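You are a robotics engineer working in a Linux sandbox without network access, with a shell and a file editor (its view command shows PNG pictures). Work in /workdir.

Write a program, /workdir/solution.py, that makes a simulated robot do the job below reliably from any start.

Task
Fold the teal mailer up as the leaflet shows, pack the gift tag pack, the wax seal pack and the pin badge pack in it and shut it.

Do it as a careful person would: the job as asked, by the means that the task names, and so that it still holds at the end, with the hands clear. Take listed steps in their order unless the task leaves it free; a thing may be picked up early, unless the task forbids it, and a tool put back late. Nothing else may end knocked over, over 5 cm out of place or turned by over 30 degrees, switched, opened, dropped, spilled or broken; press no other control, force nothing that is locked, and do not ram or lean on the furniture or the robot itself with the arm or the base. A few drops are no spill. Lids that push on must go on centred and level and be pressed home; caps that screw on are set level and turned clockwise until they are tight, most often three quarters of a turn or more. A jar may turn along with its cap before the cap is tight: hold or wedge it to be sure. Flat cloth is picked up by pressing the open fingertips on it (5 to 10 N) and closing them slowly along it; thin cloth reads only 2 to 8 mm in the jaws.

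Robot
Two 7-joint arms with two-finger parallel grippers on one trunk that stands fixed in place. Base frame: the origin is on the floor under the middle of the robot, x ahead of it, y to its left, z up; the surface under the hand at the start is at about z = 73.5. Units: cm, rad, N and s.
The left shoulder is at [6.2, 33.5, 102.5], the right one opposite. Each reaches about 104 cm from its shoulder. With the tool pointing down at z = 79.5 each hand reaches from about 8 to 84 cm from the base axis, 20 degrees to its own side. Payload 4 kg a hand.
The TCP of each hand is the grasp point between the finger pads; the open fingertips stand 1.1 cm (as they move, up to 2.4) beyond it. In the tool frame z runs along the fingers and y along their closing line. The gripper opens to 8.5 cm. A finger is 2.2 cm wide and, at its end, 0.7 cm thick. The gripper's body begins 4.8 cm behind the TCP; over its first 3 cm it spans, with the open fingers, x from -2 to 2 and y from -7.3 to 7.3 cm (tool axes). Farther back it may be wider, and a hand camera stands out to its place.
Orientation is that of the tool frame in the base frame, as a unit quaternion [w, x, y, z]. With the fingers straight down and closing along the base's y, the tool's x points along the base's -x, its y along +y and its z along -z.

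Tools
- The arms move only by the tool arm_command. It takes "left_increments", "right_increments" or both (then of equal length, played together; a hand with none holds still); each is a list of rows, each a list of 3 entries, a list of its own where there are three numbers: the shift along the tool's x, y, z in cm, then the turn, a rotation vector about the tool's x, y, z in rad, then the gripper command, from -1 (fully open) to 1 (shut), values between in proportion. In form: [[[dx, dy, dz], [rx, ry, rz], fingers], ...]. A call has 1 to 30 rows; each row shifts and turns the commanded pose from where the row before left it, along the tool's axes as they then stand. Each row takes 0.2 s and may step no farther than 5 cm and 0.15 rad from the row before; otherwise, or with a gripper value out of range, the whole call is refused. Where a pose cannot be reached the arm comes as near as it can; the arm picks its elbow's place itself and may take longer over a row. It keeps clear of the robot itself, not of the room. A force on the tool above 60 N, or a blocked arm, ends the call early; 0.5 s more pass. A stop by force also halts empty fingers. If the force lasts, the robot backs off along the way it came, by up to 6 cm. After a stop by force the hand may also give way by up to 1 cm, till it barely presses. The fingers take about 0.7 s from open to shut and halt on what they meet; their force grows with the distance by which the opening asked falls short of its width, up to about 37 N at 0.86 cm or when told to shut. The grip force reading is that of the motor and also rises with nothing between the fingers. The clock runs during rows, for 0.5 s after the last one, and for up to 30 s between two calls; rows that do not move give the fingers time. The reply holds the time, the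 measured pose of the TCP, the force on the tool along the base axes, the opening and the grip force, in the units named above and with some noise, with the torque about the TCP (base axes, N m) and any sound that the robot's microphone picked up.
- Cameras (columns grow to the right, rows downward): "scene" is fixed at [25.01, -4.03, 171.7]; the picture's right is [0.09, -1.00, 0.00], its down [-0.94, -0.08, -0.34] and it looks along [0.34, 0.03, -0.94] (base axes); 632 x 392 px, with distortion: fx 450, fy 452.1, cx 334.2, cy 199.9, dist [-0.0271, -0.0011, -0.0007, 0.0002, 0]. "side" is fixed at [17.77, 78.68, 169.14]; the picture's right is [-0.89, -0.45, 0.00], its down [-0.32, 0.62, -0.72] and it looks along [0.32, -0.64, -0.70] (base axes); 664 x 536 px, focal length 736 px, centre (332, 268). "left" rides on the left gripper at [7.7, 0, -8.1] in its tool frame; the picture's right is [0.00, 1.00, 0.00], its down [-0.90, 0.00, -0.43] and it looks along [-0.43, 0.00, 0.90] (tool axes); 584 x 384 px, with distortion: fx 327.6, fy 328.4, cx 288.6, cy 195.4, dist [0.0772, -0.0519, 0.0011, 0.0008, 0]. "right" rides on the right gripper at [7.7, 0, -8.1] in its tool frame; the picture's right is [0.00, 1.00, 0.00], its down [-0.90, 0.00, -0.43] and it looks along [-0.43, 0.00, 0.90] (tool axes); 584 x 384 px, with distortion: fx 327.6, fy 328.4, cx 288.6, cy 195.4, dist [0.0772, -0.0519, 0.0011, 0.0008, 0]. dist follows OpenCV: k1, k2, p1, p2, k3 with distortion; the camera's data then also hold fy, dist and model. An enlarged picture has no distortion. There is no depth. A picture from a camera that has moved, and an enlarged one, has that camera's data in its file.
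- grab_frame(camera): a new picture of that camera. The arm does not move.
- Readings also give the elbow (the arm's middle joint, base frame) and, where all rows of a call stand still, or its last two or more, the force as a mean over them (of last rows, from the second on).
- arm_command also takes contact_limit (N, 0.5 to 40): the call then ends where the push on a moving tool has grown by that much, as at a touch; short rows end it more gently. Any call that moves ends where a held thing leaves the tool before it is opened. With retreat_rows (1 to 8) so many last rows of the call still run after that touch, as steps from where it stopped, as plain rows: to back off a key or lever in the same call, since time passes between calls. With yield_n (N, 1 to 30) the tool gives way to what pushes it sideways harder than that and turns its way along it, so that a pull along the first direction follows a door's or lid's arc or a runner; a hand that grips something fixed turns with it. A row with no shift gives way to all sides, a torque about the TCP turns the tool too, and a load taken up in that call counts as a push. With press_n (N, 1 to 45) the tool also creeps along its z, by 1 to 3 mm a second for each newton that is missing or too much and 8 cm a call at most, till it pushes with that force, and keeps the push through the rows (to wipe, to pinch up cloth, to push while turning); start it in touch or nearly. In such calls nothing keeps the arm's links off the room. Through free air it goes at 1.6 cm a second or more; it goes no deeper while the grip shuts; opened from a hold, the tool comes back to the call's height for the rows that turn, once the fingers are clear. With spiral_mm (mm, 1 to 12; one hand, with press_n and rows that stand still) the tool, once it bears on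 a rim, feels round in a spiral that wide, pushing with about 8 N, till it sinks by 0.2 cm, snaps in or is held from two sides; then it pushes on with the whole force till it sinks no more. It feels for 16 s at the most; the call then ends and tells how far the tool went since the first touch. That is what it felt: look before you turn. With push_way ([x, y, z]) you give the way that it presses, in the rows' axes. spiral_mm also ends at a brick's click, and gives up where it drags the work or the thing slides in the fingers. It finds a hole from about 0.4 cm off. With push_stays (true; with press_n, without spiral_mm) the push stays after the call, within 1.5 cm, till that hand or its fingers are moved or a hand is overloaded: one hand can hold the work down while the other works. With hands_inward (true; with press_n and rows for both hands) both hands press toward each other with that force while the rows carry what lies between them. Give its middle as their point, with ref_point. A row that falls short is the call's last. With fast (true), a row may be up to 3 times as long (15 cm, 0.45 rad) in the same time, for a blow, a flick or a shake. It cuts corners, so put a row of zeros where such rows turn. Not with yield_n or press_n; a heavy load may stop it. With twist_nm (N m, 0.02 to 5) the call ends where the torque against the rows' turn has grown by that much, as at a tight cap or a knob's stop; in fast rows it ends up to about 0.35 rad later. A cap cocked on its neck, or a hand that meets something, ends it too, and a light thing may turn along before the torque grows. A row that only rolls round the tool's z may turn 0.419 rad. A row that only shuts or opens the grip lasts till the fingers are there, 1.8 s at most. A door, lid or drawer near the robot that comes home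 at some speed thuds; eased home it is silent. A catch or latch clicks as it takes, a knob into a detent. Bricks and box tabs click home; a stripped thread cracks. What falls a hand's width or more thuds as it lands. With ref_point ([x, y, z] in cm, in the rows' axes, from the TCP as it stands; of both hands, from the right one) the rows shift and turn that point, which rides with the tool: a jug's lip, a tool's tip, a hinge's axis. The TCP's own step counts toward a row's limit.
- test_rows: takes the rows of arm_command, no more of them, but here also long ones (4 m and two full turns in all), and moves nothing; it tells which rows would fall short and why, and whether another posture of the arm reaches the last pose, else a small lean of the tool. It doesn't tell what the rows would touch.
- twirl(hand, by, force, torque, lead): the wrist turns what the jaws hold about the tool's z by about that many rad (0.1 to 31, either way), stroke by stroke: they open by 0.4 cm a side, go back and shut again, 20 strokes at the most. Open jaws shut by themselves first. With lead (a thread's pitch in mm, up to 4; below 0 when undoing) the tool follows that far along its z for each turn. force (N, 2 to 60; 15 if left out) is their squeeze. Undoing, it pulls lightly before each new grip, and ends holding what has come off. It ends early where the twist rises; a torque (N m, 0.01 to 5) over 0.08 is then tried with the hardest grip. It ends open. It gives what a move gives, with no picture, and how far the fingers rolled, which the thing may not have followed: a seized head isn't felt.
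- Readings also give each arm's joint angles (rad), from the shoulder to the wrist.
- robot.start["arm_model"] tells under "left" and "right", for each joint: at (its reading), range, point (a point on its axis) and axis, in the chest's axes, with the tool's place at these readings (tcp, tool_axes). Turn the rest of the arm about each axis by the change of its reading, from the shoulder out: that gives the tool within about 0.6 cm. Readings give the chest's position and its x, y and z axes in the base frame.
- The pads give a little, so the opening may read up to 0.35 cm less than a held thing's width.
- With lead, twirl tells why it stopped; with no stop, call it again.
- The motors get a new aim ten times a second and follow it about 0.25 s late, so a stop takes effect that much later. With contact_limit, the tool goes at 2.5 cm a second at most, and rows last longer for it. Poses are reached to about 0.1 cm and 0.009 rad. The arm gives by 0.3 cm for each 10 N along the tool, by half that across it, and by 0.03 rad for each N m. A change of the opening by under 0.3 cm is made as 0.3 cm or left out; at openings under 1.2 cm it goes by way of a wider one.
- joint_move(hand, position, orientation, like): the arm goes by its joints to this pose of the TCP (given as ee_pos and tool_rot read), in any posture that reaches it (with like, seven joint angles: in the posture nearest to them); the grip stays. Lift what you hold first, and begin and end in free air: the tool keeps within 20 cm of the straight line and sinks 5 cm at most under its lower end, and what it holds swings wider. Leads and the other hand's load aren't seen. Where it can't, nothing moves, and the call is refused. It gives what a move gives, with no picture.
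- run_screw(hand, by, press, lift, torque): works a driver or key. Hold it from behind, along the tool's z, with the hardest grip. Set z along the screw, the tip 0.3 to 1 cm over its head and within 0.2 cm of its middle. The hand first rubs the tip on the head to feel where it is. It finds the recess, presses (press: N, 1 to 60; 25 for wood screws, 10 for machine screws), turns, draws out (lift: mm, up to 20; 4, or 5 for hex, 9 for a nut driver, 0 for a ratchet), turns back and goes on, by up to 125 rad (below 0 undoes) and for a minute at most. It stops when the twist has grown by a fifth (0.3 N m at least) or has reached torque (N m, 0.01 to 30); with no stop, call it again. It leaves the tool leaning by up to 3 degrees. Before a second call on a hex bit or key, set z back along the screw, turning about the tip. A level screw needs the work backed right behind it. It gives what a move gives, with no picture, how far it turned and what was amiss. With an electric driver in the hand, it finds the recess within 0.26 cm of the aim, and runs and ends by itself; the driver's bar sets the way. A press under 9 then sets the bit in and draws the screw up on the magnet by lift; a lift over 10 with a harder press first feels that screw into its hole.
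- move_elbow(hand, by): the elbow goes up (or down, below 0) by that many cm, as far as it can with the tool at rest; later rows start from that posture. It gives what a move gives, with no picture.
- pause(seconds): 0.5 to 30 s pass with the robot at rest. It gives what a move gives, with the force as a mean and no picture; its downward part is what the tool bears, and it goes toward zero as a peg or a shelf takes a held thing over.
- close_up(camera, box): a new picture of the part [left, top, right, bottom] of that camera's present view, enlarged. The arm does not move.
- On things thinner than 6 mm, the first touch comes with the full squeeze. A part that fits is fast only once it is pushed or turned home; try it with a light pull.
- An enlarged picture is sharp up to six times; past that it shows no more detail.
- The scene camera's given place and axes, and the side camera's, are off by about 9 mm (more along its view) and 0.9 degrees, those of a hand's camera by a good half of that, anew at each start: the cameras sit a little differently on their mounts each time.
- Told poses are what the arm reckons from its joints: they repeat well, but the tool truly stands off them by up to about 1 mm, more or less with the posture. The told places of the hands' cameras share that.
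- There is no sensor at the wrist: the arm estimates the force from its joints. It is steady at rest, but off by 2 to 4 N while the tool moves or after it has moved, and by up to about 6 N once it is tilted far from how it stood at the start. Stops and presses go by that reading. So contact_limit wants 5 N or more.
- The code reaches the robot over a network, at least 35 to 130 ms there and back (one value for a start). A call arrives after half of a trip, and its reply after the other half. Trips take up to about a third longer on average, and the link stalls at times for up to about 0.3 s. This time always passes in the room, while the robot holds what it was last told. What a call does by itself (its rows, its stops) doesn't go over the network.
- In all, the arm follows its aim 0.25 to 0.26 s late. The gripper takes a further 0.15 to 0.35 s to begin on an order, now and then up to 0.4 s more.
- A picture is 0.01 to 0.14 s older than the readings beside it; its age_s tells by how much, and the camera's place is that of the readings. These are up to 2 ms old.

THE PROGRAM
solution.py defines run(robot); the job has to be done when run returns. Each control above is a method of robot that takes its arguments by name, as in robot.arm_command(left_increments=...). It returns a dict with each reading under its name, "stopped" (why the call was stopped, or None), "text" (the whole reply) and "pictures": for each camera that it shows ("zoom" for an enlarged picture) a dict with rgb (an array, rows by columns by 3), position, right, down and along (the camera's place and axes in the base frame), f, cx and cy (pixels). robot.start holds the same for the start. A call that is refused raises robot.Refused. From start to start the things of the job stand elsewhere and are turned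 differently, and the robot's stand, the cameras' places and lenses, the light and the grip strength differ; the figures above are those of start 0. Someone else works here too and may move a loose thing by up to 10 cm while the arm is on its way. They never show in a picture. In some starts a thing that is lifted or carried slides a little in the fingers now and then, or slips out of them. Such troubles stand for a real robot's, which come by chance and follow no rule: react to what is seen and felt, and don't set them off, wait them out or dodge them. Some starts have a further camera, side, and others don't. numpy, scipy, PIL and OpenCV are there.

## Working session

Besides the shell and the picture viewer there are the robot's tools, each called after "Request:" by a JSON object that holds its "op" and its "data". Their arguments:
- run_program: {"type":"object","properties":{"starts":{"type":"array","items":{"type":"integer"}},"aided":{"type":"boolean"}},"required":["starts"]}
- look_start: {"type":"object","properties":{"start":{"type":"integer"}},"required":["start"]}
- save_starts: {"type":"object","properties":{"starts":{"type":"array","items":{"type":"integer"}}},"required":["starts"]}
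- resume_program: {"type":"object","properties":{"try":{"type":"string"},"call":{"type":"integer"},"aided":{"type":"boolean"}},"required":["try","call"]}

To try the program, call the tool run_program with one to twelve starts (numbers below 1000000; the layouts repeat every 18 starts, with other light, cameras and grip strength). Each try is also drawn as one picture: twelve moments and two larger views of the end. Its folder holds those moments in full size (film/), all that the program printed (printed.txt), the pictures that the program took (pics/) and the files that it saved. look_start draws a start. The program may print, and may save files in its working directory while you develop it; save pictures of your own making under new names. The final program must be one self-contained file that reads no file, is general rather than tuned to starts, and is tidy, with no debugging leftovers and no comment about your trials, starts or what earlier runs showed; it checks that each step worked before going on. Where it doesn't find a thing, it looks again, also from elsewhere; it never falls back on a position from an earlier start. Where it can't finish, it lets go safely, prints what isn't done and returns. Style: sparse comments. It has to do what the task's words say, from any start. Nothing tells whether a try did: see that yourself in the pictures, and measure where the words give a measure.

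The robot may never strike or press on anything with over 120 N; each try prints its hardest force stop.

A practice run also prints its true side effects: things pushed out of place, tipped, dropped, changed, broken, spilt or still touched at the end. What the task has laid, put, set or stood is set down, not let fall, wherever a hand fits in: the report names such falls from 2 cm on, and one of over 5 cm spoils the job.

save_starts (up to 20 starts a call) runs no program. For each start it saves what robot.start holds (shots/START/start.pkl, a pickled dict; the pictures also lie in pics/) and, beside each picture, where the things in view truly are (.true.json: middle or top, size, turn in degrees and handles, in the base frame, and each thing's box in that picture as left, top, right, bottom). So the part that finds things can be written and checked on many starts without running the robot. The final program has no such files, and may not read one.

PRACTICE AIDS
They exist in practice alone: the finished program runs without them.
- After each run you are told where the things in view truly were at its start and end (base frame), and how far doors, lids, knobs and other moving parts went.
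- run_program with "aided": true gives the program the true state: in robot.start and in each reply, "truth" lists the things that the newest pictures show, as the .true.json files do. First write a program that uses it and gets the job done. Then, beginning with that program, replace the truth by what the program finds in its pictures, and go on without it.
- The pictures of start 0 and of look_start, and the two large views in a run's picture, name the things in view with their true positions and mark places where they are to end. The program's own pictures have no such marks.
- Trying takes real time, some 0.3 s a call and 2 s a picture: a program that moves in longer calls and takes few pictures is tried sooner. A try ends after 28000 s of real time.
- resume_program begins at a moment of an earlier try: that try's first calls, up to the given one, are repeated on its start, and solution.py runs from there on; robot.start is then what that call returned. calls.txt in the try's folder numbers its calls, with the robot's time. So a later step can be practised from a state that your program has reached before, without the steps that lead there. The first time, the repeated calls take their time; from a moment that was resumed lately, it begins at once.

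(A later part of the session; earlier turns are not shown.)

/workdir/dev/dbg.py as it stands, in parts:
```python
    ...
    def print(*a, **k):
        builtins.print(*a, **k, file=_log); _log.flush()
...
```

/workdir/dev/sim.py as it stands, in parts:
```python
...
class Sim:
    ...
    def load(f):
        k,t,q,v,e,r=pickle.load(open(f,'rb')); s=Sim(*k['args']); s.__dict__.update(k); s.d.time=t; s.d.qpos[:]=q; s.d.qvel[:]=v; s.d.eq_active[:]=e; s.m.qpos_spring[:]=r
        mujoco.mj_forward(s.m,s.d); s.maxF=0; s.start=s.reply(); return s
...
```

Request:
{"op": "run_program", "data": {"starts": [9,15], "aided": true}}

```text
start 9: the program ran to its end; ended at 48 s after 32 calls; force stops 0; side effects: order box front is still touched; picture: runs/016_start9/film.png
truly, at the start (base frame, cm): teal mailer middle [49.4, -8.1, 73.6], turned -95.0 degrees; gift tag pack middle [73.8, 13.2, 74.3], turned 45.0 degrees; teal mailer inside top [49.8, -8.1, 73.8], turned -95.0 degrees; wax seal pack middle [62.0, -32.3, 74.3], turned 172.0 degrees; pin badge pack middle [77.8, -27.4, 74.3], turned 72.0 degrees; folded white t-shirt middle [57.1, -50.9, 78.7], turned -90.0 degrees; teal mailer right inner wall middle [47.6, -27.4, 73.6], turned to 0.0 degrees (shut 90.0, open 0.0); teal mailer right wall top middle [47.9, -24.0, 73.6], turned to 0.0 degrees (shut 90.0, open 0.0); folded white t-shirt middle [57.7, -51.5, 76.6], turned -89.0 degrees; folded white t-shirt middle [58.0, -51.1, 74.5], turned -91.0 degrees; teal mailer right outer wall middle [48.2, -20.5, 73.6], turned to -0.0 degrees (shut 90.0, open 0.0); teal mailer right back ear middle [57.2, -20.5, 73.6], turned to 0.0 degrees (shut 90.0, open 0.0); teal mailer left wall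 top middle [50.9, 7.8, 73.6], turned to 0.0 degrees (shut 90.0, open 0.0); teal mailer left front ear middle [41.6, 4.3, 73.6], turned to -0.0 degrees (shut 90.0, open 0.0); teal mailer left inner wall middle [51.2, 11.2, 73.6], turned to 0.0 degrees (shut 90.0, open 0.0); teal mailer left outer wall middle [50.5, 4.4, 73.6], turned to -0.0 degrees (shut 90.0, open 0.0)
truly, at the end (base frame, cm): teal mailer middle [50.8, -8.6, 74.6], turned -88.0 degrees; gift tag pack middle [73.8, 13.2, 74.3], turned 45.0 degrees; teal mailer inside top [51.2, -8.6, 74.8], turned -88.0 degrees; wax seal pack middle [62.0, -32.3, 74.3], turned 172.0 degrees; pin badge pack middle [77.8, -27.4, 74.3], turned 72.0 degrees; teal mailer right outer wall middle [51.2, -21.1, 75.7], turned to -0.0 degrees (shut 90.0, open 0.0); teal mailer front wall middle [44.4, -8.6, 77.7], turned to 81.9 degrees (shut 90.0, open 0.0); teal mailer left front ear middle [42.9, 2.7, 76.5], turned to -25.6 degrees (shut 90.0, open 0.0); teal mailer right wall top middle [51.3, -24.5, 76.0], turned to -0.0 degrees (shut 90.0, open 0.0); teal mailer right front ear middle [43.7, -19.9, 78.4], turned to -25.3 degrees (shut 90.0, open 0.0); teal mailer right back ear middle [60.1, -19.9, 75.6], turned to 0.0 degrees (shut 90.0, open 0.0); teal mailer right inner wall middle [51.4, -27.9, 76.3], turned to -0.0 degrees (shut 90.0, open 0.0); teal mailer left outer wall middle [50.3, 3.8, 73.7], turned to 3.2 degrees (shut 90.0, open 0.0); teal mailer left wall top middle [50.2, 7.3, 73.7], turned to 1.5 degrees (shut 90.0, open 0.0); teal mailer back wall middle [59.8, -8.3, 74.6], turned to 0.0 degrees (shut 90.0, open 0.0); teal mailer left inner wall middle [50.1, 10.7, 73.7], turned to 1.3 degrees (shut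 90.0, open 0.0)
truly, parts that move: teal mailer right inner wall turns from 90 (shut) to 0 (open) degrees: 0 at the start, 0 to 0 on the way, -0 at the end; teal mailer right wall top turns from 90 (shut) to 0 (open) degrees: 0 at the start, 0 to 0 on the way, -0 at the end; teal mailer right outer wall turns from 90 (shut) to 0 (open) degrees: -0 at the start, -0 to -0 on the way, -0 at the end; teal mailer right back ear turns from 90 (shut) to 0 (open) degrees: 0 at the start, 0 to 0 on the way, 0 at the end; teal mailer left wall top turns from 90 (shut) to 0 (open) degrees: 0 at the start, 0 to 1.6 on the way, 1.5 at the end; teal mailer left front ear turns from 90 (shut) to 0 (open) degrees: -0 at the start, -57.2 to -0 on the way, -25.6 at the end; teal mailer left inner wall turns from 90 (shut) to 0 (open) degrees: 0 at the start, 0 to 1.3 on the way, 1.3 at the end; teal mailer left outer wall turns from 90 (shut) to 0 (open) degrees: -0 at the start, -0 to 3.8 on the way, 3.2 at the end

start 15: the program ran to its end; ended at 53 s after 32 calls; force stops 3, the hardest at 78 N; side effects: fair tee pile was pushed out of place; order box front is still touched; picture: runs/016_start15/film.png
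truly, at the start (base frame, cm): teal mailer middle [45.5, -1.9, 73.6], turned -93.0 degrees; gift tag pack middle [47.4, 29.0, 74.3], turned 88.0 degrees; teal mailer inside top [45.9, -1.9, 73.8], turned -93.0 degrees; wax seal pack middle [75.8, -17.1, 74.3], turned -59.0 degrees; pin badge pack middle [56.3, -23.8, 74.3], turned -46.0 degrees; teal mailer right wall top middle [44.5, -17.8, 73.6], turned to 0.0 degrees (shut 90.0, open 0.0); teal mailer right inner wall middle [44.3, -21.3, 73.6], turned to 0.0 degrees (shut 90.0, open 0.0); teal mailer right back ear middle [53.7, -14.0, 73.6], turned to 0.0 degrees (shut 90.0, open 0.0); teal mailer right outer wall middle [44.7, -14.4, 73.6], turned to -0.0 degrees (shut 90.0, open 0.0); teal mailer left outer wall middle [46.2, 10.6, 73.6], turned to -0.0 degrees (shut 90.0, open 0.0); teal mailer left wall top middle [46.4, 14.1, 73.6], turned to 0.0 degrees (shut 90.0, open 0.0); folded white t-shirt middle [52.1, -40.9, 78.7], turned -90.0 degrees; teal mailer right lid wing middle [62.8, -13.4, 73.6], turned to 0.0 degrees (shut 90.0, open 0.0); teal mailer left inner wall middle [46.6, 17.5, 73.6], turned to 0.0 degrees (shut 90.0, open 0.0); teal mailer left front ear middle [37.2, 10.2, 73.6], turned to -0.0 degrees (shut 90.0, open 0.0); teal mailer right front ear middle [35.9, -13.0, 73.6], turned to -0.0 degrees (shut 90.0, open 0.0)
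truly, at the end (base frame, cm): teal mailer middle [45.6, 3.5, 74.4], turned -85.0 degrees; gift tag pack middle [47.4, 29.9, 74.3], turned 88.0 degrees; teal mailer inside top [46.0, 3.6, 74.6], turned -85.0 degrees; wax seal pack middle [75.8, -17.1, 74.3], turned -59.0 degrees; pin badge pack middle [57.9, -27.0, 74.3], turned -46.0 degrees; teal mailer front wall middle [39.5, 2.8, 77.5], turned to 86.0 degrees (shut 90.0, open 0.0); teal mailer right inner wall middle [47.3, -14.9, 75.9], turned to 41.7 degrees (shut 90.0, open 0.0); teal mailer right wall top middle [47.0, -12.4, 73.7], turned to 4.2 degrees (shut 90.0, open 0.0); teal mailer right outer wall middle [46.7, -8.9, 73.7], turned to 3.6 degrees (shut 90.0, open 0.0); teal mailer right front ear middle [39.5, -8.7, 76.5], turned to -22.7 degrees (shut 90.0, open 0.0); teal mailer left front ear middle [37.2, 13.8, 78.2], turned to -30.1 degrees (shut 90.0, open 0.0); teal mailer right back ear middle [55.5, -7.2, 73.7], turned to 2.8 degrees (shut 90.0, open 0.0); teal mailer left outer wall middle [44.4, 16.0, 75.3], turned to -0.5 degrees (shut 90.0, open 0.0); teal mailer left wall top middle [44.1, 19.4, 75.6], turned to 0.8 degrees (shut 90.0, open 0.0); teal mailer back wall middle [54.6, 4.4, 74.5], turned to 0.2 degrees (shut 90.0, open 0.0); teal mailer left back ear middle [53.4, 15.9, 75.4], turned to 1.1 degrees (shut 90.0, open 0.0)
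truly, parts that move: teal mailer right wall top turns from 90 (shut) to 0 (open) degrees: 0 at the start, -0.8 to 5.6 on the way, 4.2 at the end; teal mailer right inner wall turns from 90 (shut) to 0 (open) degrees: 0 at the start, 0 to 63.4 on the way, 41.7 at the end; teal mailer right back ear turns from 90 (shut) to 0 (open) degrees: 0 at the start, 0 to 4.6 on the way, 2.8 at the end; teal mailer right outer wall turns from 90 (shut) to 0 (open) degrees: -0 at the start, -1 to 5 on the way, 3.6 at the end; teal mailer left outer wall turns from 90 (shut) to 0 (open) degrees: -0 at the start, -0.5 to 5.1 on the way, -0.5 at the end; teal mailer left wall top turns from 90 (shut) to 0 (open) degrees: 0 at the start, 0 to 1.9 on the way, 0.8 at the end; teal mailer right lid wing turns from 90 (shut) to 0 (open) degrees: 0 at the start, 0 to 0 on the way, 0 at the end; teal mailer left inner wall turns from 90 (shut) to 0 (open) degrees: 0 at the start, 0 to 1.5 on the way, 1.2 at the end
```

```bash
cd /workdir; for d in $(ls -d runs/* | tail -2); do echo $d; cut -c1-250 $d/log.txt; done
```

```text
runs/016_start15
air #1 t=2.3 box [45.5, -1.9, 73.6] -3 t0  |l e0.01,0.2 F[0. 0. 0.] w0.0 q[-0.16  0.73 -0.79  1.72  0.21  0.72  2.61] |r e0.04,0.1 F[-0. -0. -1.] w0.0 q[ 1.02  0.34 -0.22  2.25  0.91  0.64  1.09]
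over #5 t=8.9 box [46.7, -2.5, 73.6] 3 t0 fw=120 |l e0.47,0.8 F[-1. -0. 30.] w0.0 q[-0.09  0.94 -0.66  1.79  0.34  0.43  2.58] |r e0.28,0.4 F[-4.  1.  3.] w0.0 q[0.89 0.62 0.   2.17 1.35 0.35 0.91]
n12 #6 t=10.8 box [46.7, -2.5, 73.6] 3 t0 fw=132 |r e0.00,0.0 F[-2.  0.  4.] w0.0 q[0.91 0.65 0.03 2.17 1.44 0.33 0.82]
n25 #7 t=12.5 box [46.7, -2.5, 73.6] 3 t0 fw=144 lfe=-19 rfe=-19 |r e0.00,0.0 F[-4. -1. 19.] w0.0 q[0.94 0.68 0.06 2.18 1.55 0.32 0.69]
n45 #8 t=14.3 box [46.7, -2.5, 73.6] 3 t0 fw=156 lfe=-62 rfe=-62 |r e0.00,0.0 F[-5. -4. 45.] w0.0 q[0.93 0.69 0.07 2.18 1.63 0.3  0.62]
rest #10 t=17.6 box [46.7, -2.5, 73.6] 3 t0 fw=84 lfe=-30 rfe=-30 |l e0.48,0.7 F[-1.  0. 30.] w0.0 q[-0.09  0.94 -0.66  1.79  0.34  0.43  2.58] |r e0.00,0.0 F[-0. -0.  0.] w0.0 q[ 0.88  0.25 -0.26  2.37  0.93  0.58  1.15]
pinch #13 t=25.0 box [46.6, -2.4, 73.7] 3 t0 fw=84 lfe=-30 rfe=-30 |l e0.11,0.3 F[ 1. -0. -0.] w0.27 q[ 0.5   0.62 -0.18  2.08 -0.13  0.2   1.02]
rolled #15 t=29.6 box [46.7, -2.2, 75.4] 3 t8 fw=84 lfe=-32 low=5 lwt=2 |l e0.19,0.7 F[ 0. -2.  4.] w0.27 q[ 0.14  0.66 -0.5   2.19 -0.11  0.03  1.15] |r e0.11,0.2 F[-0. -1.  1.] w0.0 q[-0.84  1.1  -0.55  1.66 -0.43  1.05  2.38]
hooked #17 t=32.3 box [46.3, -0.2, 74.1] 4 t2 fw=83 lfe=-30 rfe=-30 riw=21 rwt=6 |l e0.00,0.0 F[-0. -0. -1.] w0.27 q[ 0.37  0.61 -0.28  2.12 -0.14  0.17  1.07] |r e0.00,0.0 F[ 0. -1.  7.] w0.0 q[-0.74  1.1  -0.62  1.79 -0.48  0.77  2.34]
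pre #18 t=34.1 box [45.6, 3.6, 74.4] 5 t5 fw=86 lfe=-30 rbe=4 rfe=-25 riw=63 row=5 rwt=4 |l e1.40,2.3 F[0. 3. 3.] w0.27 q[ 0.36  0.6  -0.28  2.14 -0.14  0.19  1.06] |r e0.00,0.0 F[-0. -2.  5.] w0.0 q[-0.7   1.13 -0.72  1.85 -0.56  0.68  2.35]
rest #19 t=38.1 box [45.5, 3.6, 74.4] 5 t5 fw=86 lfe=-30 rfe=-23 riw=41 row=4 |l e1.47,2.0 F[ 0. -0. -1.] w0.27 q[ 0.36  0.6  -0.27  2.14 -0.14  0.19  1.07] |r e0.11,0.3 F[-1.  1.  5.] w6.04 q[-0.88  1.06 -1.09  1.85  0.55  0.77  2.85]
up #21 t=40.1 box [45.6, 3.6, 74.4] 5 t5 fw=86 lfe=-30 rbe=4 rfe=-23 riw=41 row=5 rwt=4 |l e1.46,2.2 F[-0.  0. -1.] w0.27 q[ 0.36  0.6  -0.27  2.14 -0.14  0.19  1.06] |r e0.18,0.4 F[-0. -1.  1.] w8.43 q[-0.56  1.01 -1.07  1.91  0.61  0.59  2.5 ]
(6, 8.3) #22 t=41.9 box [45.5, 3.9, 74.4] 6 t5 fw=86 lfe=-30 rbe=4 rfe=-23 riw=38 row=5 |r e0.45,1.1 F[ 0. -6.  6.] w8.36 q[-0.56  1.05 -1.07  1.92  0.62  0.55  2.51]
(5.2, 7) #23 t=42.9 box [45.3, 4.7, 74.5] 7 t5 fw=86 lfe=-30 rbe=5 rfe=-23 riw=41 row=5 |r e1.61,3.1 F[  2. -24.  20.] w6.89 q[-0.54  1.02 -1.06  1.91  0.63  0.54  2.48]
(5.2, 5.6) #24 t=44.4 box [45.3, 4.7, 74.5] 7 t5 fw=87 lfe=-30 rbe=5 rfe=-23 riw=46 row=5 |r e0.00,0.0 F[  1. -29.  28.] w5.71 q[-0.42  0.94 -0.98  1.89  0.64  0.58  2.39]
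(5.8, 4.2) #25 t=45.6 box [45.6, 3.6, 74.4] 5 t4 fw=86 lfe=-30 rbe=3 rfe=-23 riw=42 row=4 rwt=4 |r e0.00,0.0 F[-0. -1.  1.] w3.96 q[-0.26  0.94 -0.89  1.88  0.67  0.53  2.29]
(6.9, 3.2) #26 t=46.8 box [45.6, 3.5, 74.4] 5 t4 fw=86 lfe=-30 rbe=3 rfe=-23 riw=42 row=4 rwt=4 |r e0.08,0.2 F[-0. -0. -1.] w2.57 q[-0.06  0.85 -0.76  1.8   0.69  0.73  2.16]
(7.9, 2.9) #27 t=47.8 box [45.6, 3.5, 74.4] 5 t4 fw=86 lfe=-30 rbe=3 rfe=-23 riw=42 row=4 rwt=4 |r e0.04,0.2 F[-1. -0.  1.] w1.56 q[ 0.04  0.84 -0.7   1.76  0.71  0.82  2.1 ]
(8.3, 2.9) #28 t=49.3 box [45.6, 3.5, 74.4] 5 t4 fw=86 lfe=-30 rbe=3 rfe=-23 riw=42 row=4 rwt=4 |r e0.02,0.2 F[-1. -0. -0.] w1.16 q[ 0.04  0.84 -0.7   1.76  0.71  0.82  2.1 ]
(8.65, 2.9) #29 t=50.8 box [45.6, 3.5, 74.4] 5 t4 fw=86 lfe=-30 rbe=3 rfe=-23 riw=42 row=4 rwt=4 |r e0.02,0.2 F[-0. -0. -0.] w0.77 q[ 0.04  0.84 -0.7   1.76  0.71  0.82  2.1 ]
open #32 t=52.5 box [45.6, 3.5, 74.4] 5 t4 fw=86 lfe=-30 rbe=3 rfe=-23 riw=42 row=4 rwt=4 |l e1.41,2.2 F[ 2.  0. -1.] w0.27 q[ 0.36  0.6  -0.27  2.14 -0.14  0.19  1.06] |r e0.03,0.2 F[ 0.  0. -0.] w2.96 q[ 0.04  0.83 -0.71  1.76  0.71  0.82  2.11]
runs/016_start9
air #1 t=2.5 box [49.4, -8.1, 73.6] -5 t0  |l e0.00,0.0 F[-0. -1. -1.] w0.0 q[ 0.09  0.79 -0.57  1.47  0.05  0.82  2.71] |r e0.00,0.0 F[ 1. -0.  0.] w0.0 q[ 1.94  0.62  1.51  2.36 -0.85  0.52 -3.07]
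over #5 t=9.9 box [50.8, -8.8, 73.6] 2 t0 fw=116 |l e0.54,1.3 F[-2.  2. 28.] w0.0 q[ 0.12  0.97 -0.52  1.55  0.1   0.54  2.75] |r e0.28,0.6 F[-3.  2.  3.] w0.0 q[ 1.35  0.8   0.95  2.24 -1.56  0.33 -2.41]
n12 #6 t=11.7 box [50.8, -8.8, 73.6] 2 t0 fw=126 |r e0.00,0.0 F[-2.  1.  4.] w0.0 q[ 1.34  0.83  0.94  2.24 -1.65  0.34 -2.34]
n25 #7 t=13.5 box [50.8, -8.8, 73.6] 2 t0 fw=143 lfe=-16 rfe=-16 |r e0.00,0.0 F[-5. -1. 21.] w0.0 q[ 1.34  0.88  0.95  2.25 -1.78  0.36 -2.23]
n45 #8 t=15.2 box [50.8, -8.8, 73.6] 2 t0 fw=155 lfe=-56 rfe=-56 |r e0.00,0.0 F[-6. -1. 43.] w0.0 q[ 1.33  0.9   0.95  2.24 -1.83  0.39 -2.2 ]
rest #10 t=18.5 box [50.8, -8.8, 73.6] 2 t0 fw=82 lfe=-25 rfe=-25 |l e0.56,1.3 F[-3.  2. 31.] w0.0 q[ 0.12  0.97 -0.52  1.55  0.1   0.54  2.75] |r e0.00,0.0 F[-0. -0. -0.] w0.0 q[ 1.96  0.58  1.57  2.47 -0.93  0.44 -2.9 ]
pinch #13 t=25.8 box [50.8, -8.8, 73.7] 2 t0 fw=82 lfe=-25 rfe=-25 |l e0.01,0.3 F[0. 1. 1.] w0.29 q[ 0.7   0.69 -0.01  1.87 -0.32  0.31  1.15]
rolled #15 t=29.6 box [50.8, -8.6, 75.0] 2 t6 fw=82 lbe=3 lfe=-26 low=4 lwt=2 rfe=-25 |l e0.00,0.0 F[ 0. -1.  1.] w0.29 q[ 0.47  0.68 -0.23  1.96 -0.37  0.17  1.27] |r e0.00,0.0 F[-2.  0. -2.] w0.0 q[ 0.27  1.2   1.39  1.61 -1.34  2.05 -3.06]
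hooked #17 t=31.3 box [50.8, -8.6, 74.7] 2 t5 fw=82 lbe=3 lfe=-26 low=3 rfe=-25 |l e0.00,0.0 F[-1. -0.  4.] w0.29 q[ 0.52  0.68 -0.18  1.94 -0.36  0.2   1.25] |r e0.00,0.0 F[-0.  0. -2.] w0.0 q[ 0.24  1.23  1.35  1.63 -1.36  2.05 -3.06]
pre #18 t=32.1 box [50.8, -8.6, 74.7] 2 t5 fw=82 lbe=3 lfe=-26 low=3 rfe=-25 |l e0.00,0.1 F[-1. -0.  4.] w0.29 q[ 0.52  0.68 -0.18  1.95 -0.36  0.2   1.25] |r e0.00,0.0 F[ 0.  1. -1.] w0.0 q[ 0.24  1.23  1.34  1.64 -1.37  2.05 -3.06]
rest #19 t=32.9 box [50.8, -8.6, 74.7] 2 t5 fw=82 lbe=3 lfe=-26 low=3 rfe=-25 |l e0.00,0.1 F[-1. -0.  4.] w0.29 q[ 0.52  0.68 -0.18  1.95 -0.36  0.2   1.25] |r e0.00,0.0 F[-0.  2. -1.] w0.0 q[ 0.24  1.24  1.33  1.65 -1.37  2.05 -3.06]
up #21 t=36.5 box [50.8, -8.6, 74.7] 2 t5 fw=82 lfe=-26 low=3 rfe=-25 |l e0.01,0.1 F[-0.  0.  2.] w0.29 q[ 0.52  0.68 -0.18  1.95 -0.36  0.2   1.25] |r e0.08,0.6 F[ 0.  0. -1.] w8.21 q[ 0.59  1.    1.1   1.84 -1.33  1.49 -2.07]
(6, 8.3) #22 t=37.8 box [50.8, -8.6, 74.7] 2 t5 fw=82 lfe=-26 low=3 rfe=-25 |r e0.09,0.5 F[-0.  0. -1.] w8.21 q[ 0.56  1.02  1.05  1.84 -1.38  1.5  -2.03]
(5.2, 7) #23 t=39.2 box [50.8, -8.6, 74.7] 2 t5 fw=82 lfe=-26 low=3 rfe=-25 |r e0.13,0.5 F[-1.  0. -2.] w6.52 q[ 0.58  1.02  1.04  1.85 -1.4   1.49 -2.04]
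(5.2, 5.6) #24 t=40.7 box [50.8, -8.6, 74.6] 2 t5 fw=82 lfe=-26 low=3 rfe=-25 |r e0.14,0.5 F[-0. -0. -1.] w5.2 q[ 0.67  1.02  1.08  1.85 -1.37  1.42 -2.12]
(5.8, 4.2) #25 t=41.9 box [50.8, -8.6, 74.6] 2 t5 fw=82 lfe=-26 low=3 rfe=-25 |r e0.11,0.3 F[-1.  1. -1.] w3.92 q[ 0.81  1.03  1.17  1.83 -1.31  1.33 -2.24]
(6.9, 3.2) #26 t=43.0 box [50.8, -8.6, 74.6] 2 t5 fw=82 lfe=-26 low=3 rfe=-25 |r e0.16,0.4 F[ 0.  0. -1.] w2.59 q[ 0.95  1.08  1.25  1.79 -1.21  1.26 -2.42]
(7.9, 2.9) #27 t=44.1 box [50.8, -8.6, 74.6] 2 t5 fw=82 lfe=-26 low=3 rfe=-25 |r e0.11,0.2 F[ 0.  1. -1.] w1.6 q[ 1.02  1.12  1.31  1.76 -1.15  1.25 -2.51]
(8.3, 2.9) #28 t=45.1 box [50.8, -8.6, 74.6] 2 t5 fw=82 lfe=-26 low=3 rfe=-25 |r e0.12,0.2 F[ 0.  1. -0.] w1.21 q[ 1.02  1.12  1.3   1.76 -1.15  1.25 -2.5 ]
(8.65, 2.9) #29 t=46.6 box [50.8, -8.6, 74.6] 2 t5 fw=82 lfe=-26 low=3 rfe=-25 |r e0.08,0.2 F[ 0.  0. -0.] w0.65 q[ 1.02  1.12  1.3   1.76 -1.15  1.25 -2.5 ]
open #32 t=48.2 box [50.8, -8.6, 74.6] 2 t5 fw=82 lfe=-26 low=3 rfe=-25 |l e0.02,0.1 F[0. 1. 2.] w0.29 q[ 0.52  0.68 -0.18  1.95 -0.36  0.2   1.25] |r e0.13,0.1 F[ 0.  0. -0.] w3.04 q[ 1.02  1.12  1.31  1.76 -1.15  1.25 -2.5 ]
```

View /workdir/runs/016_start15/film.png

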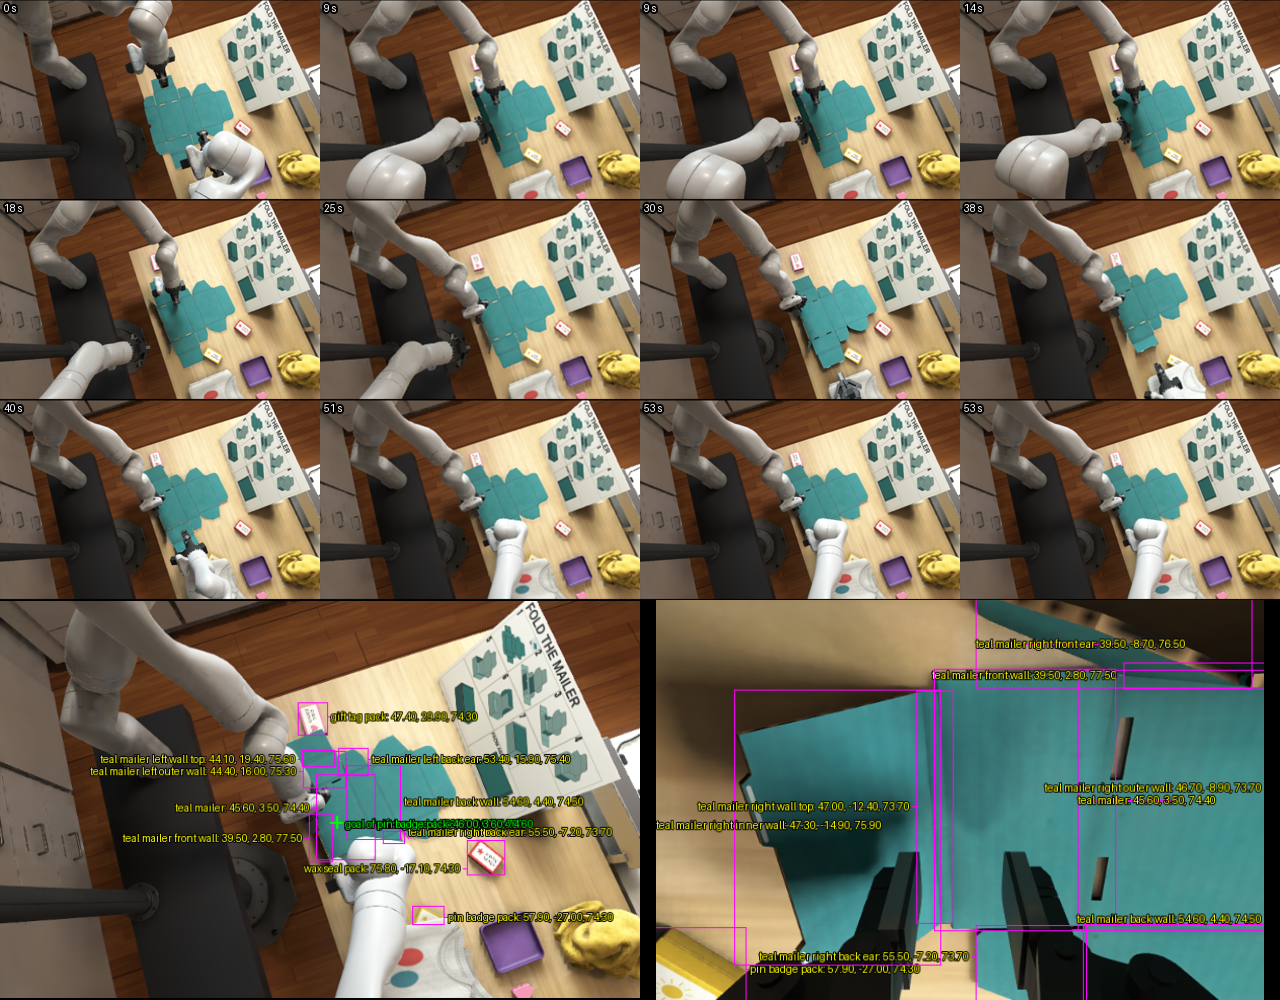

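```bash
cd /workdir; cat runs/016_start15/calls.txt | sed -n 12,26p | cut -c1-260; grep -A22 "^#16 " runs/016_start15/calls_full.txt | cut -c1-200; ls runs/016_start15 runs/016_start15/film
```

```text
12 21.3 s arm_command
13 25.0 s arm_command
14 29.6 s arm_command
15 29.7 s grab_frame
16 31.1 s arm_command
17 32.3 s arm_command
18 34.1 s arm_command
19 38.1 s arm_command
20 40.1 s arm_command
21 40.2 s grab_frame
22 41.9 s arm_command
23 42.9 s arm_command
24 44.4 s arm_command
25 45.6 s arm_command
26 46.8 s arm_command
#16 arm_command t: 31.1
left_ee_pos: [39.9, 3.81, 79.89]
left_tool_rot: [0.103, 0.703, -0.677, 0.191]
left_force: [-0.1, 0.0, -0.2]
left_torque: [0.28, -0.07, -0.14]
left_width: 0.27
left_gripper_force: 26.4
left_joint angles: [0.147, 0.66, -0.492, 2.185, -0.112, 0.031, 1.143]
left_elbow: [31.4, 29.9, 135.9]
right_ee_pos: [48.31, -27.2, 78.69]
right_tool_rot: [-0.332, 0.61, 0.647, 0.314]
right_force: [-2.2, -1.8, 9.6]
right_torque: [-0.49, -0.13, -0.23]
right_width: 0.0
right_gripper_force: 21.4
right_joint angles: [-0.768, 1.1, -0.564, 1.723, -0.44, 0.906, 2.361]
right_elbow: [32.4, -59.41, 121.91]
right joints allow a turn about the tool's z of: [6.109, -2.094]
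chest position: [-0.01, 0.0, 102.48]
chest axes: [[1.0, 0.0, 0.0002], [0.0, 1.0, 0.0], [-0.0002, 0.0, 1.0]]
stops so far: 1, the hardest at 63 N
stopped in row 4 (right hand): the force on the tool passed its limit at 63 N (the readings are from after the stop); the commanded pose is now the measured one
#17 arm_command t: 32.3
runs/016_start15:
calls.txt
calls_full.txt
film
film.png
log.txt
open.pkl
open.png
pics
pressed.pkl
pressed.png
printed.txt
rolled.pkl
rolled.png
shut_r.pkl
shut_r.png
solution.py
up.pkl
up.png

runs/016_start15/film:
00_0s.png
01_9s.png
02_9s.png
03_14s.png
04_18s.png
05_25s.png
06_30s.png
07_38s.png
08_40s.png
09_51s.png
10_53s.png
11_53s.png
```

```bash
cd /workdir; python dev/rect.py; python - <<'EOF'
import pickle,json,numpy as np,glob
np.set_printoptions(precision=1,suppress=True)
for i in range(18):
    s=pickle.load(open(f'shots/{i}/start.pkl','rb')); T={}
    for f in glob.glob(f'shots/{i}/pics/*.true.json'):
        d=json.load(open(f))
        for t in (d if isinstance(d,list) else d.get('things',d)):
            if 'teal mailer ' not in t['name']: T.setdefault(t['name'],t)
    m=T.pop('teal mailer')
    print(i,'box',m['centre'],round((m['yaw']+270)%360-180),'|',' '.join(f"{k[:4]}({t['centre'][0]:.0f},{t['centre'][1]:.0f})" for k,t in T.items() if 'centre' in t),'| L',np.array(s['left_joint angles']),'R',np.array(s['right_joint angles']),'side' in s['pictures'])
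EOF
```

```text
{'position': array([ 25.01,  -4.03, 171.7 ]), 'right': array([ 0.0855, -0.9963,  0.    ]), 'down': array([-0.9367, -0.0804, -0.3408]), 'along': array([ 0.3396,  0.0291, -0.9401]), 'f': 450.0, 'cx': 334.2, 'cy': 199.9, 'fy': 452.1, 'dist': array([-0.0271, -0.0011, -0.0007,  0.0002,  0.    ]), 'model': 'radial', 'age_s': 0.092}
0 box [56.6, -6.4, 73.6] -2 | gift(49,21) wax (53,-34) pin (70,-29) fold(57,-51) | L [ 0.3  0.6 -0.4  1.   0.2  1.6  2.5] R [-0.9  0.7 -1.6  1.6  0.7  1.5  2.4] True
1 box [61.4, 2.6, 73.6] 25 | gift(55,30) wax (49,-22) pin (71,-25) | L [ 0.   0.5 -0.6  1.4  0.3  1.3  2.5] R [-0.3  0.5 -1.   1.4  0.4  1.5  2.5] True
2 box [56.8, -8.2, 73.6] 35 | gift(49,18) wax (65,-34) pin (76,-34) fold(57,-56) | L [ 0.2  0.6 -0.5  1.3  0.3  1.3  2.5] R [ 0.5  0.4  0.9  1.5 -0.4  1.4 -2.7] True
3 box [54.8, -1.0, 73.6] -1 | gift(46,23) wax (45,-24) pin (76,-23) fold(57,-46) | L [-0.1  0.5 -0.7  1.3  0.3  1.4  2.5] R [-0.4  0.6 -1.1  1.5  0.5  1.3  2.5] True
4 box [56.6, 4.8, 73.6] -16 | gift(64,37) wax (63,-18) pin (88,-16) fold(62,-36) | L [-0.5  0.5 -1.   1.5  0.4  1.4  2.6] R [-0.2  0.6 -0.8  1.5  0.4  1.3  2.5] True
5 box [54.4, 0.6, 73.6] -25 | gift(50,28) wax (65,-25) pin (81,-25) | L [-0.2  0.6 -0.8  1.4  0.4  1.3  2.5] R [-0.3  0.6 -0.9  1.5  0.5  1.3  2.5] True
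6 box [56.0, 4.5, 73.6] 6 | gift(66,27) wax (65,-24) pin (78,-14) fold(62,-41) | L [-0.1  0.3 -0.4  1.6  0.1  1.3  2.8] R [-0.2  0.6 -0.9  1.4  0.4  1.3  2.5] True
7 box [55.2, -11.8, 73.6] 13 | gift(54,20) wax (46,-33) pin (78,-27) fold(57,-51) | L [ 0.3  0.6 -0.5  1.   0.3  1.6  2.5] R [ 0.7  0.7  1.3  1.6 -0.6  1.4 -2.5] True
8 box [45.2, -2.8, 73.6] 5 | gift(40,25) wax (62,-23) pin (74,-19) fold(52,-46) | L [-0.3  0.7 -1.1  1.5  0.6  1.4  2.3] R [-0.7  0.6 -1.4  1.5  0.6  1.5  2.5] True
9 box [49.4, -8.1, 73.6] -5 | gift(74,13) wax (62,-32) pin (78,-27) fold(57,-51) | L [ 0.2  0.4 -0.5  1.4  0.2  1.4  2.4] R [ 0.5  0.5  0.9  1.6 -0.4  1.3 -2.7] True
10 box [49.5, -3.9, 73.6] 4 | gift(41,25) wax (39,-29) pin (73,-28) fold(52,-51) | L [ 0.   0.6 -0.7  1.3  0.4  1.4  2.5] R [-0.6  0.7 -1.1  1.5  0.7  1.4  2.6] True
11 box [56.9, -0.4, 73.6] -6 | gift(60,30) wax (79,-29) pin (78,-20) | L [-0.1  0.4 -0.6  1.4  0.2  1.4  2.7] R [-0.2  0.3 -0.8  1.6  0.2  1.4  2.5] True
12 box [59.0, -0.1, 73.6] -20 | gift(78,26) wax (65,-28) pin (79,-24) fold(62,-46) | L [ 0.1  0.5 -0.5  1.3  0.2  1.4  2.6] R [-0.7  0.6 -1.5  1.5  0.6  1.5  2.4] True
13 box [60.4, 0.7, 73.6] 10 | gift(55,30) wax (54,-26) pin (83,-14) | L [-0.1  0.5 -0.7  1.4  0.3  1.3  2.6] R [-0.1  0.3 -0.8  1.5  0.2  1.4  2.5] True
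14 box [52.2, 2.9, 73.6] -20 | gift(47,30) wax (51,-28) pin (76,-22) fold(57,-46) | L [-0.2  0.5 -0.6  1.5  0.3  1.3  2.6] R [-0.6  0.7 -1.1  1.4  0.6  1.4  2.6] True
15 box [45.5, -1.9, 73.6] -3 | gift(47,29) wax (76,-17) pin (56,-24) fold(52,-41) | L [ 0.   0.4 -0.7  1.4  0.3  1.4  2.4] R [-0.3  0.6 -0.9  1.4  0.4  1.4  2.5] True
16 box [60.3, 3.7, 73.6] -15 | gift(52,28) wax (58,-24) pin (67,-24) fold(62,-46) | L [-0.   0.4 -0.4  1.4  0.2  1.4  2.7] R [-0.5  0.6 -1.2  1.4  0.5  1.5  2.4] True
17 box [60.8, -2.0, 73.6] 33 | gift(66,24) wax (54,-35) pin (78,-32) fold(62,-51) | L [ 0.1  0.5 -0.5  1.4  0.3  1.3  2.6] R [-0.5  0.7 -1.1  1.4  0.7  1.4  2.5] True
```

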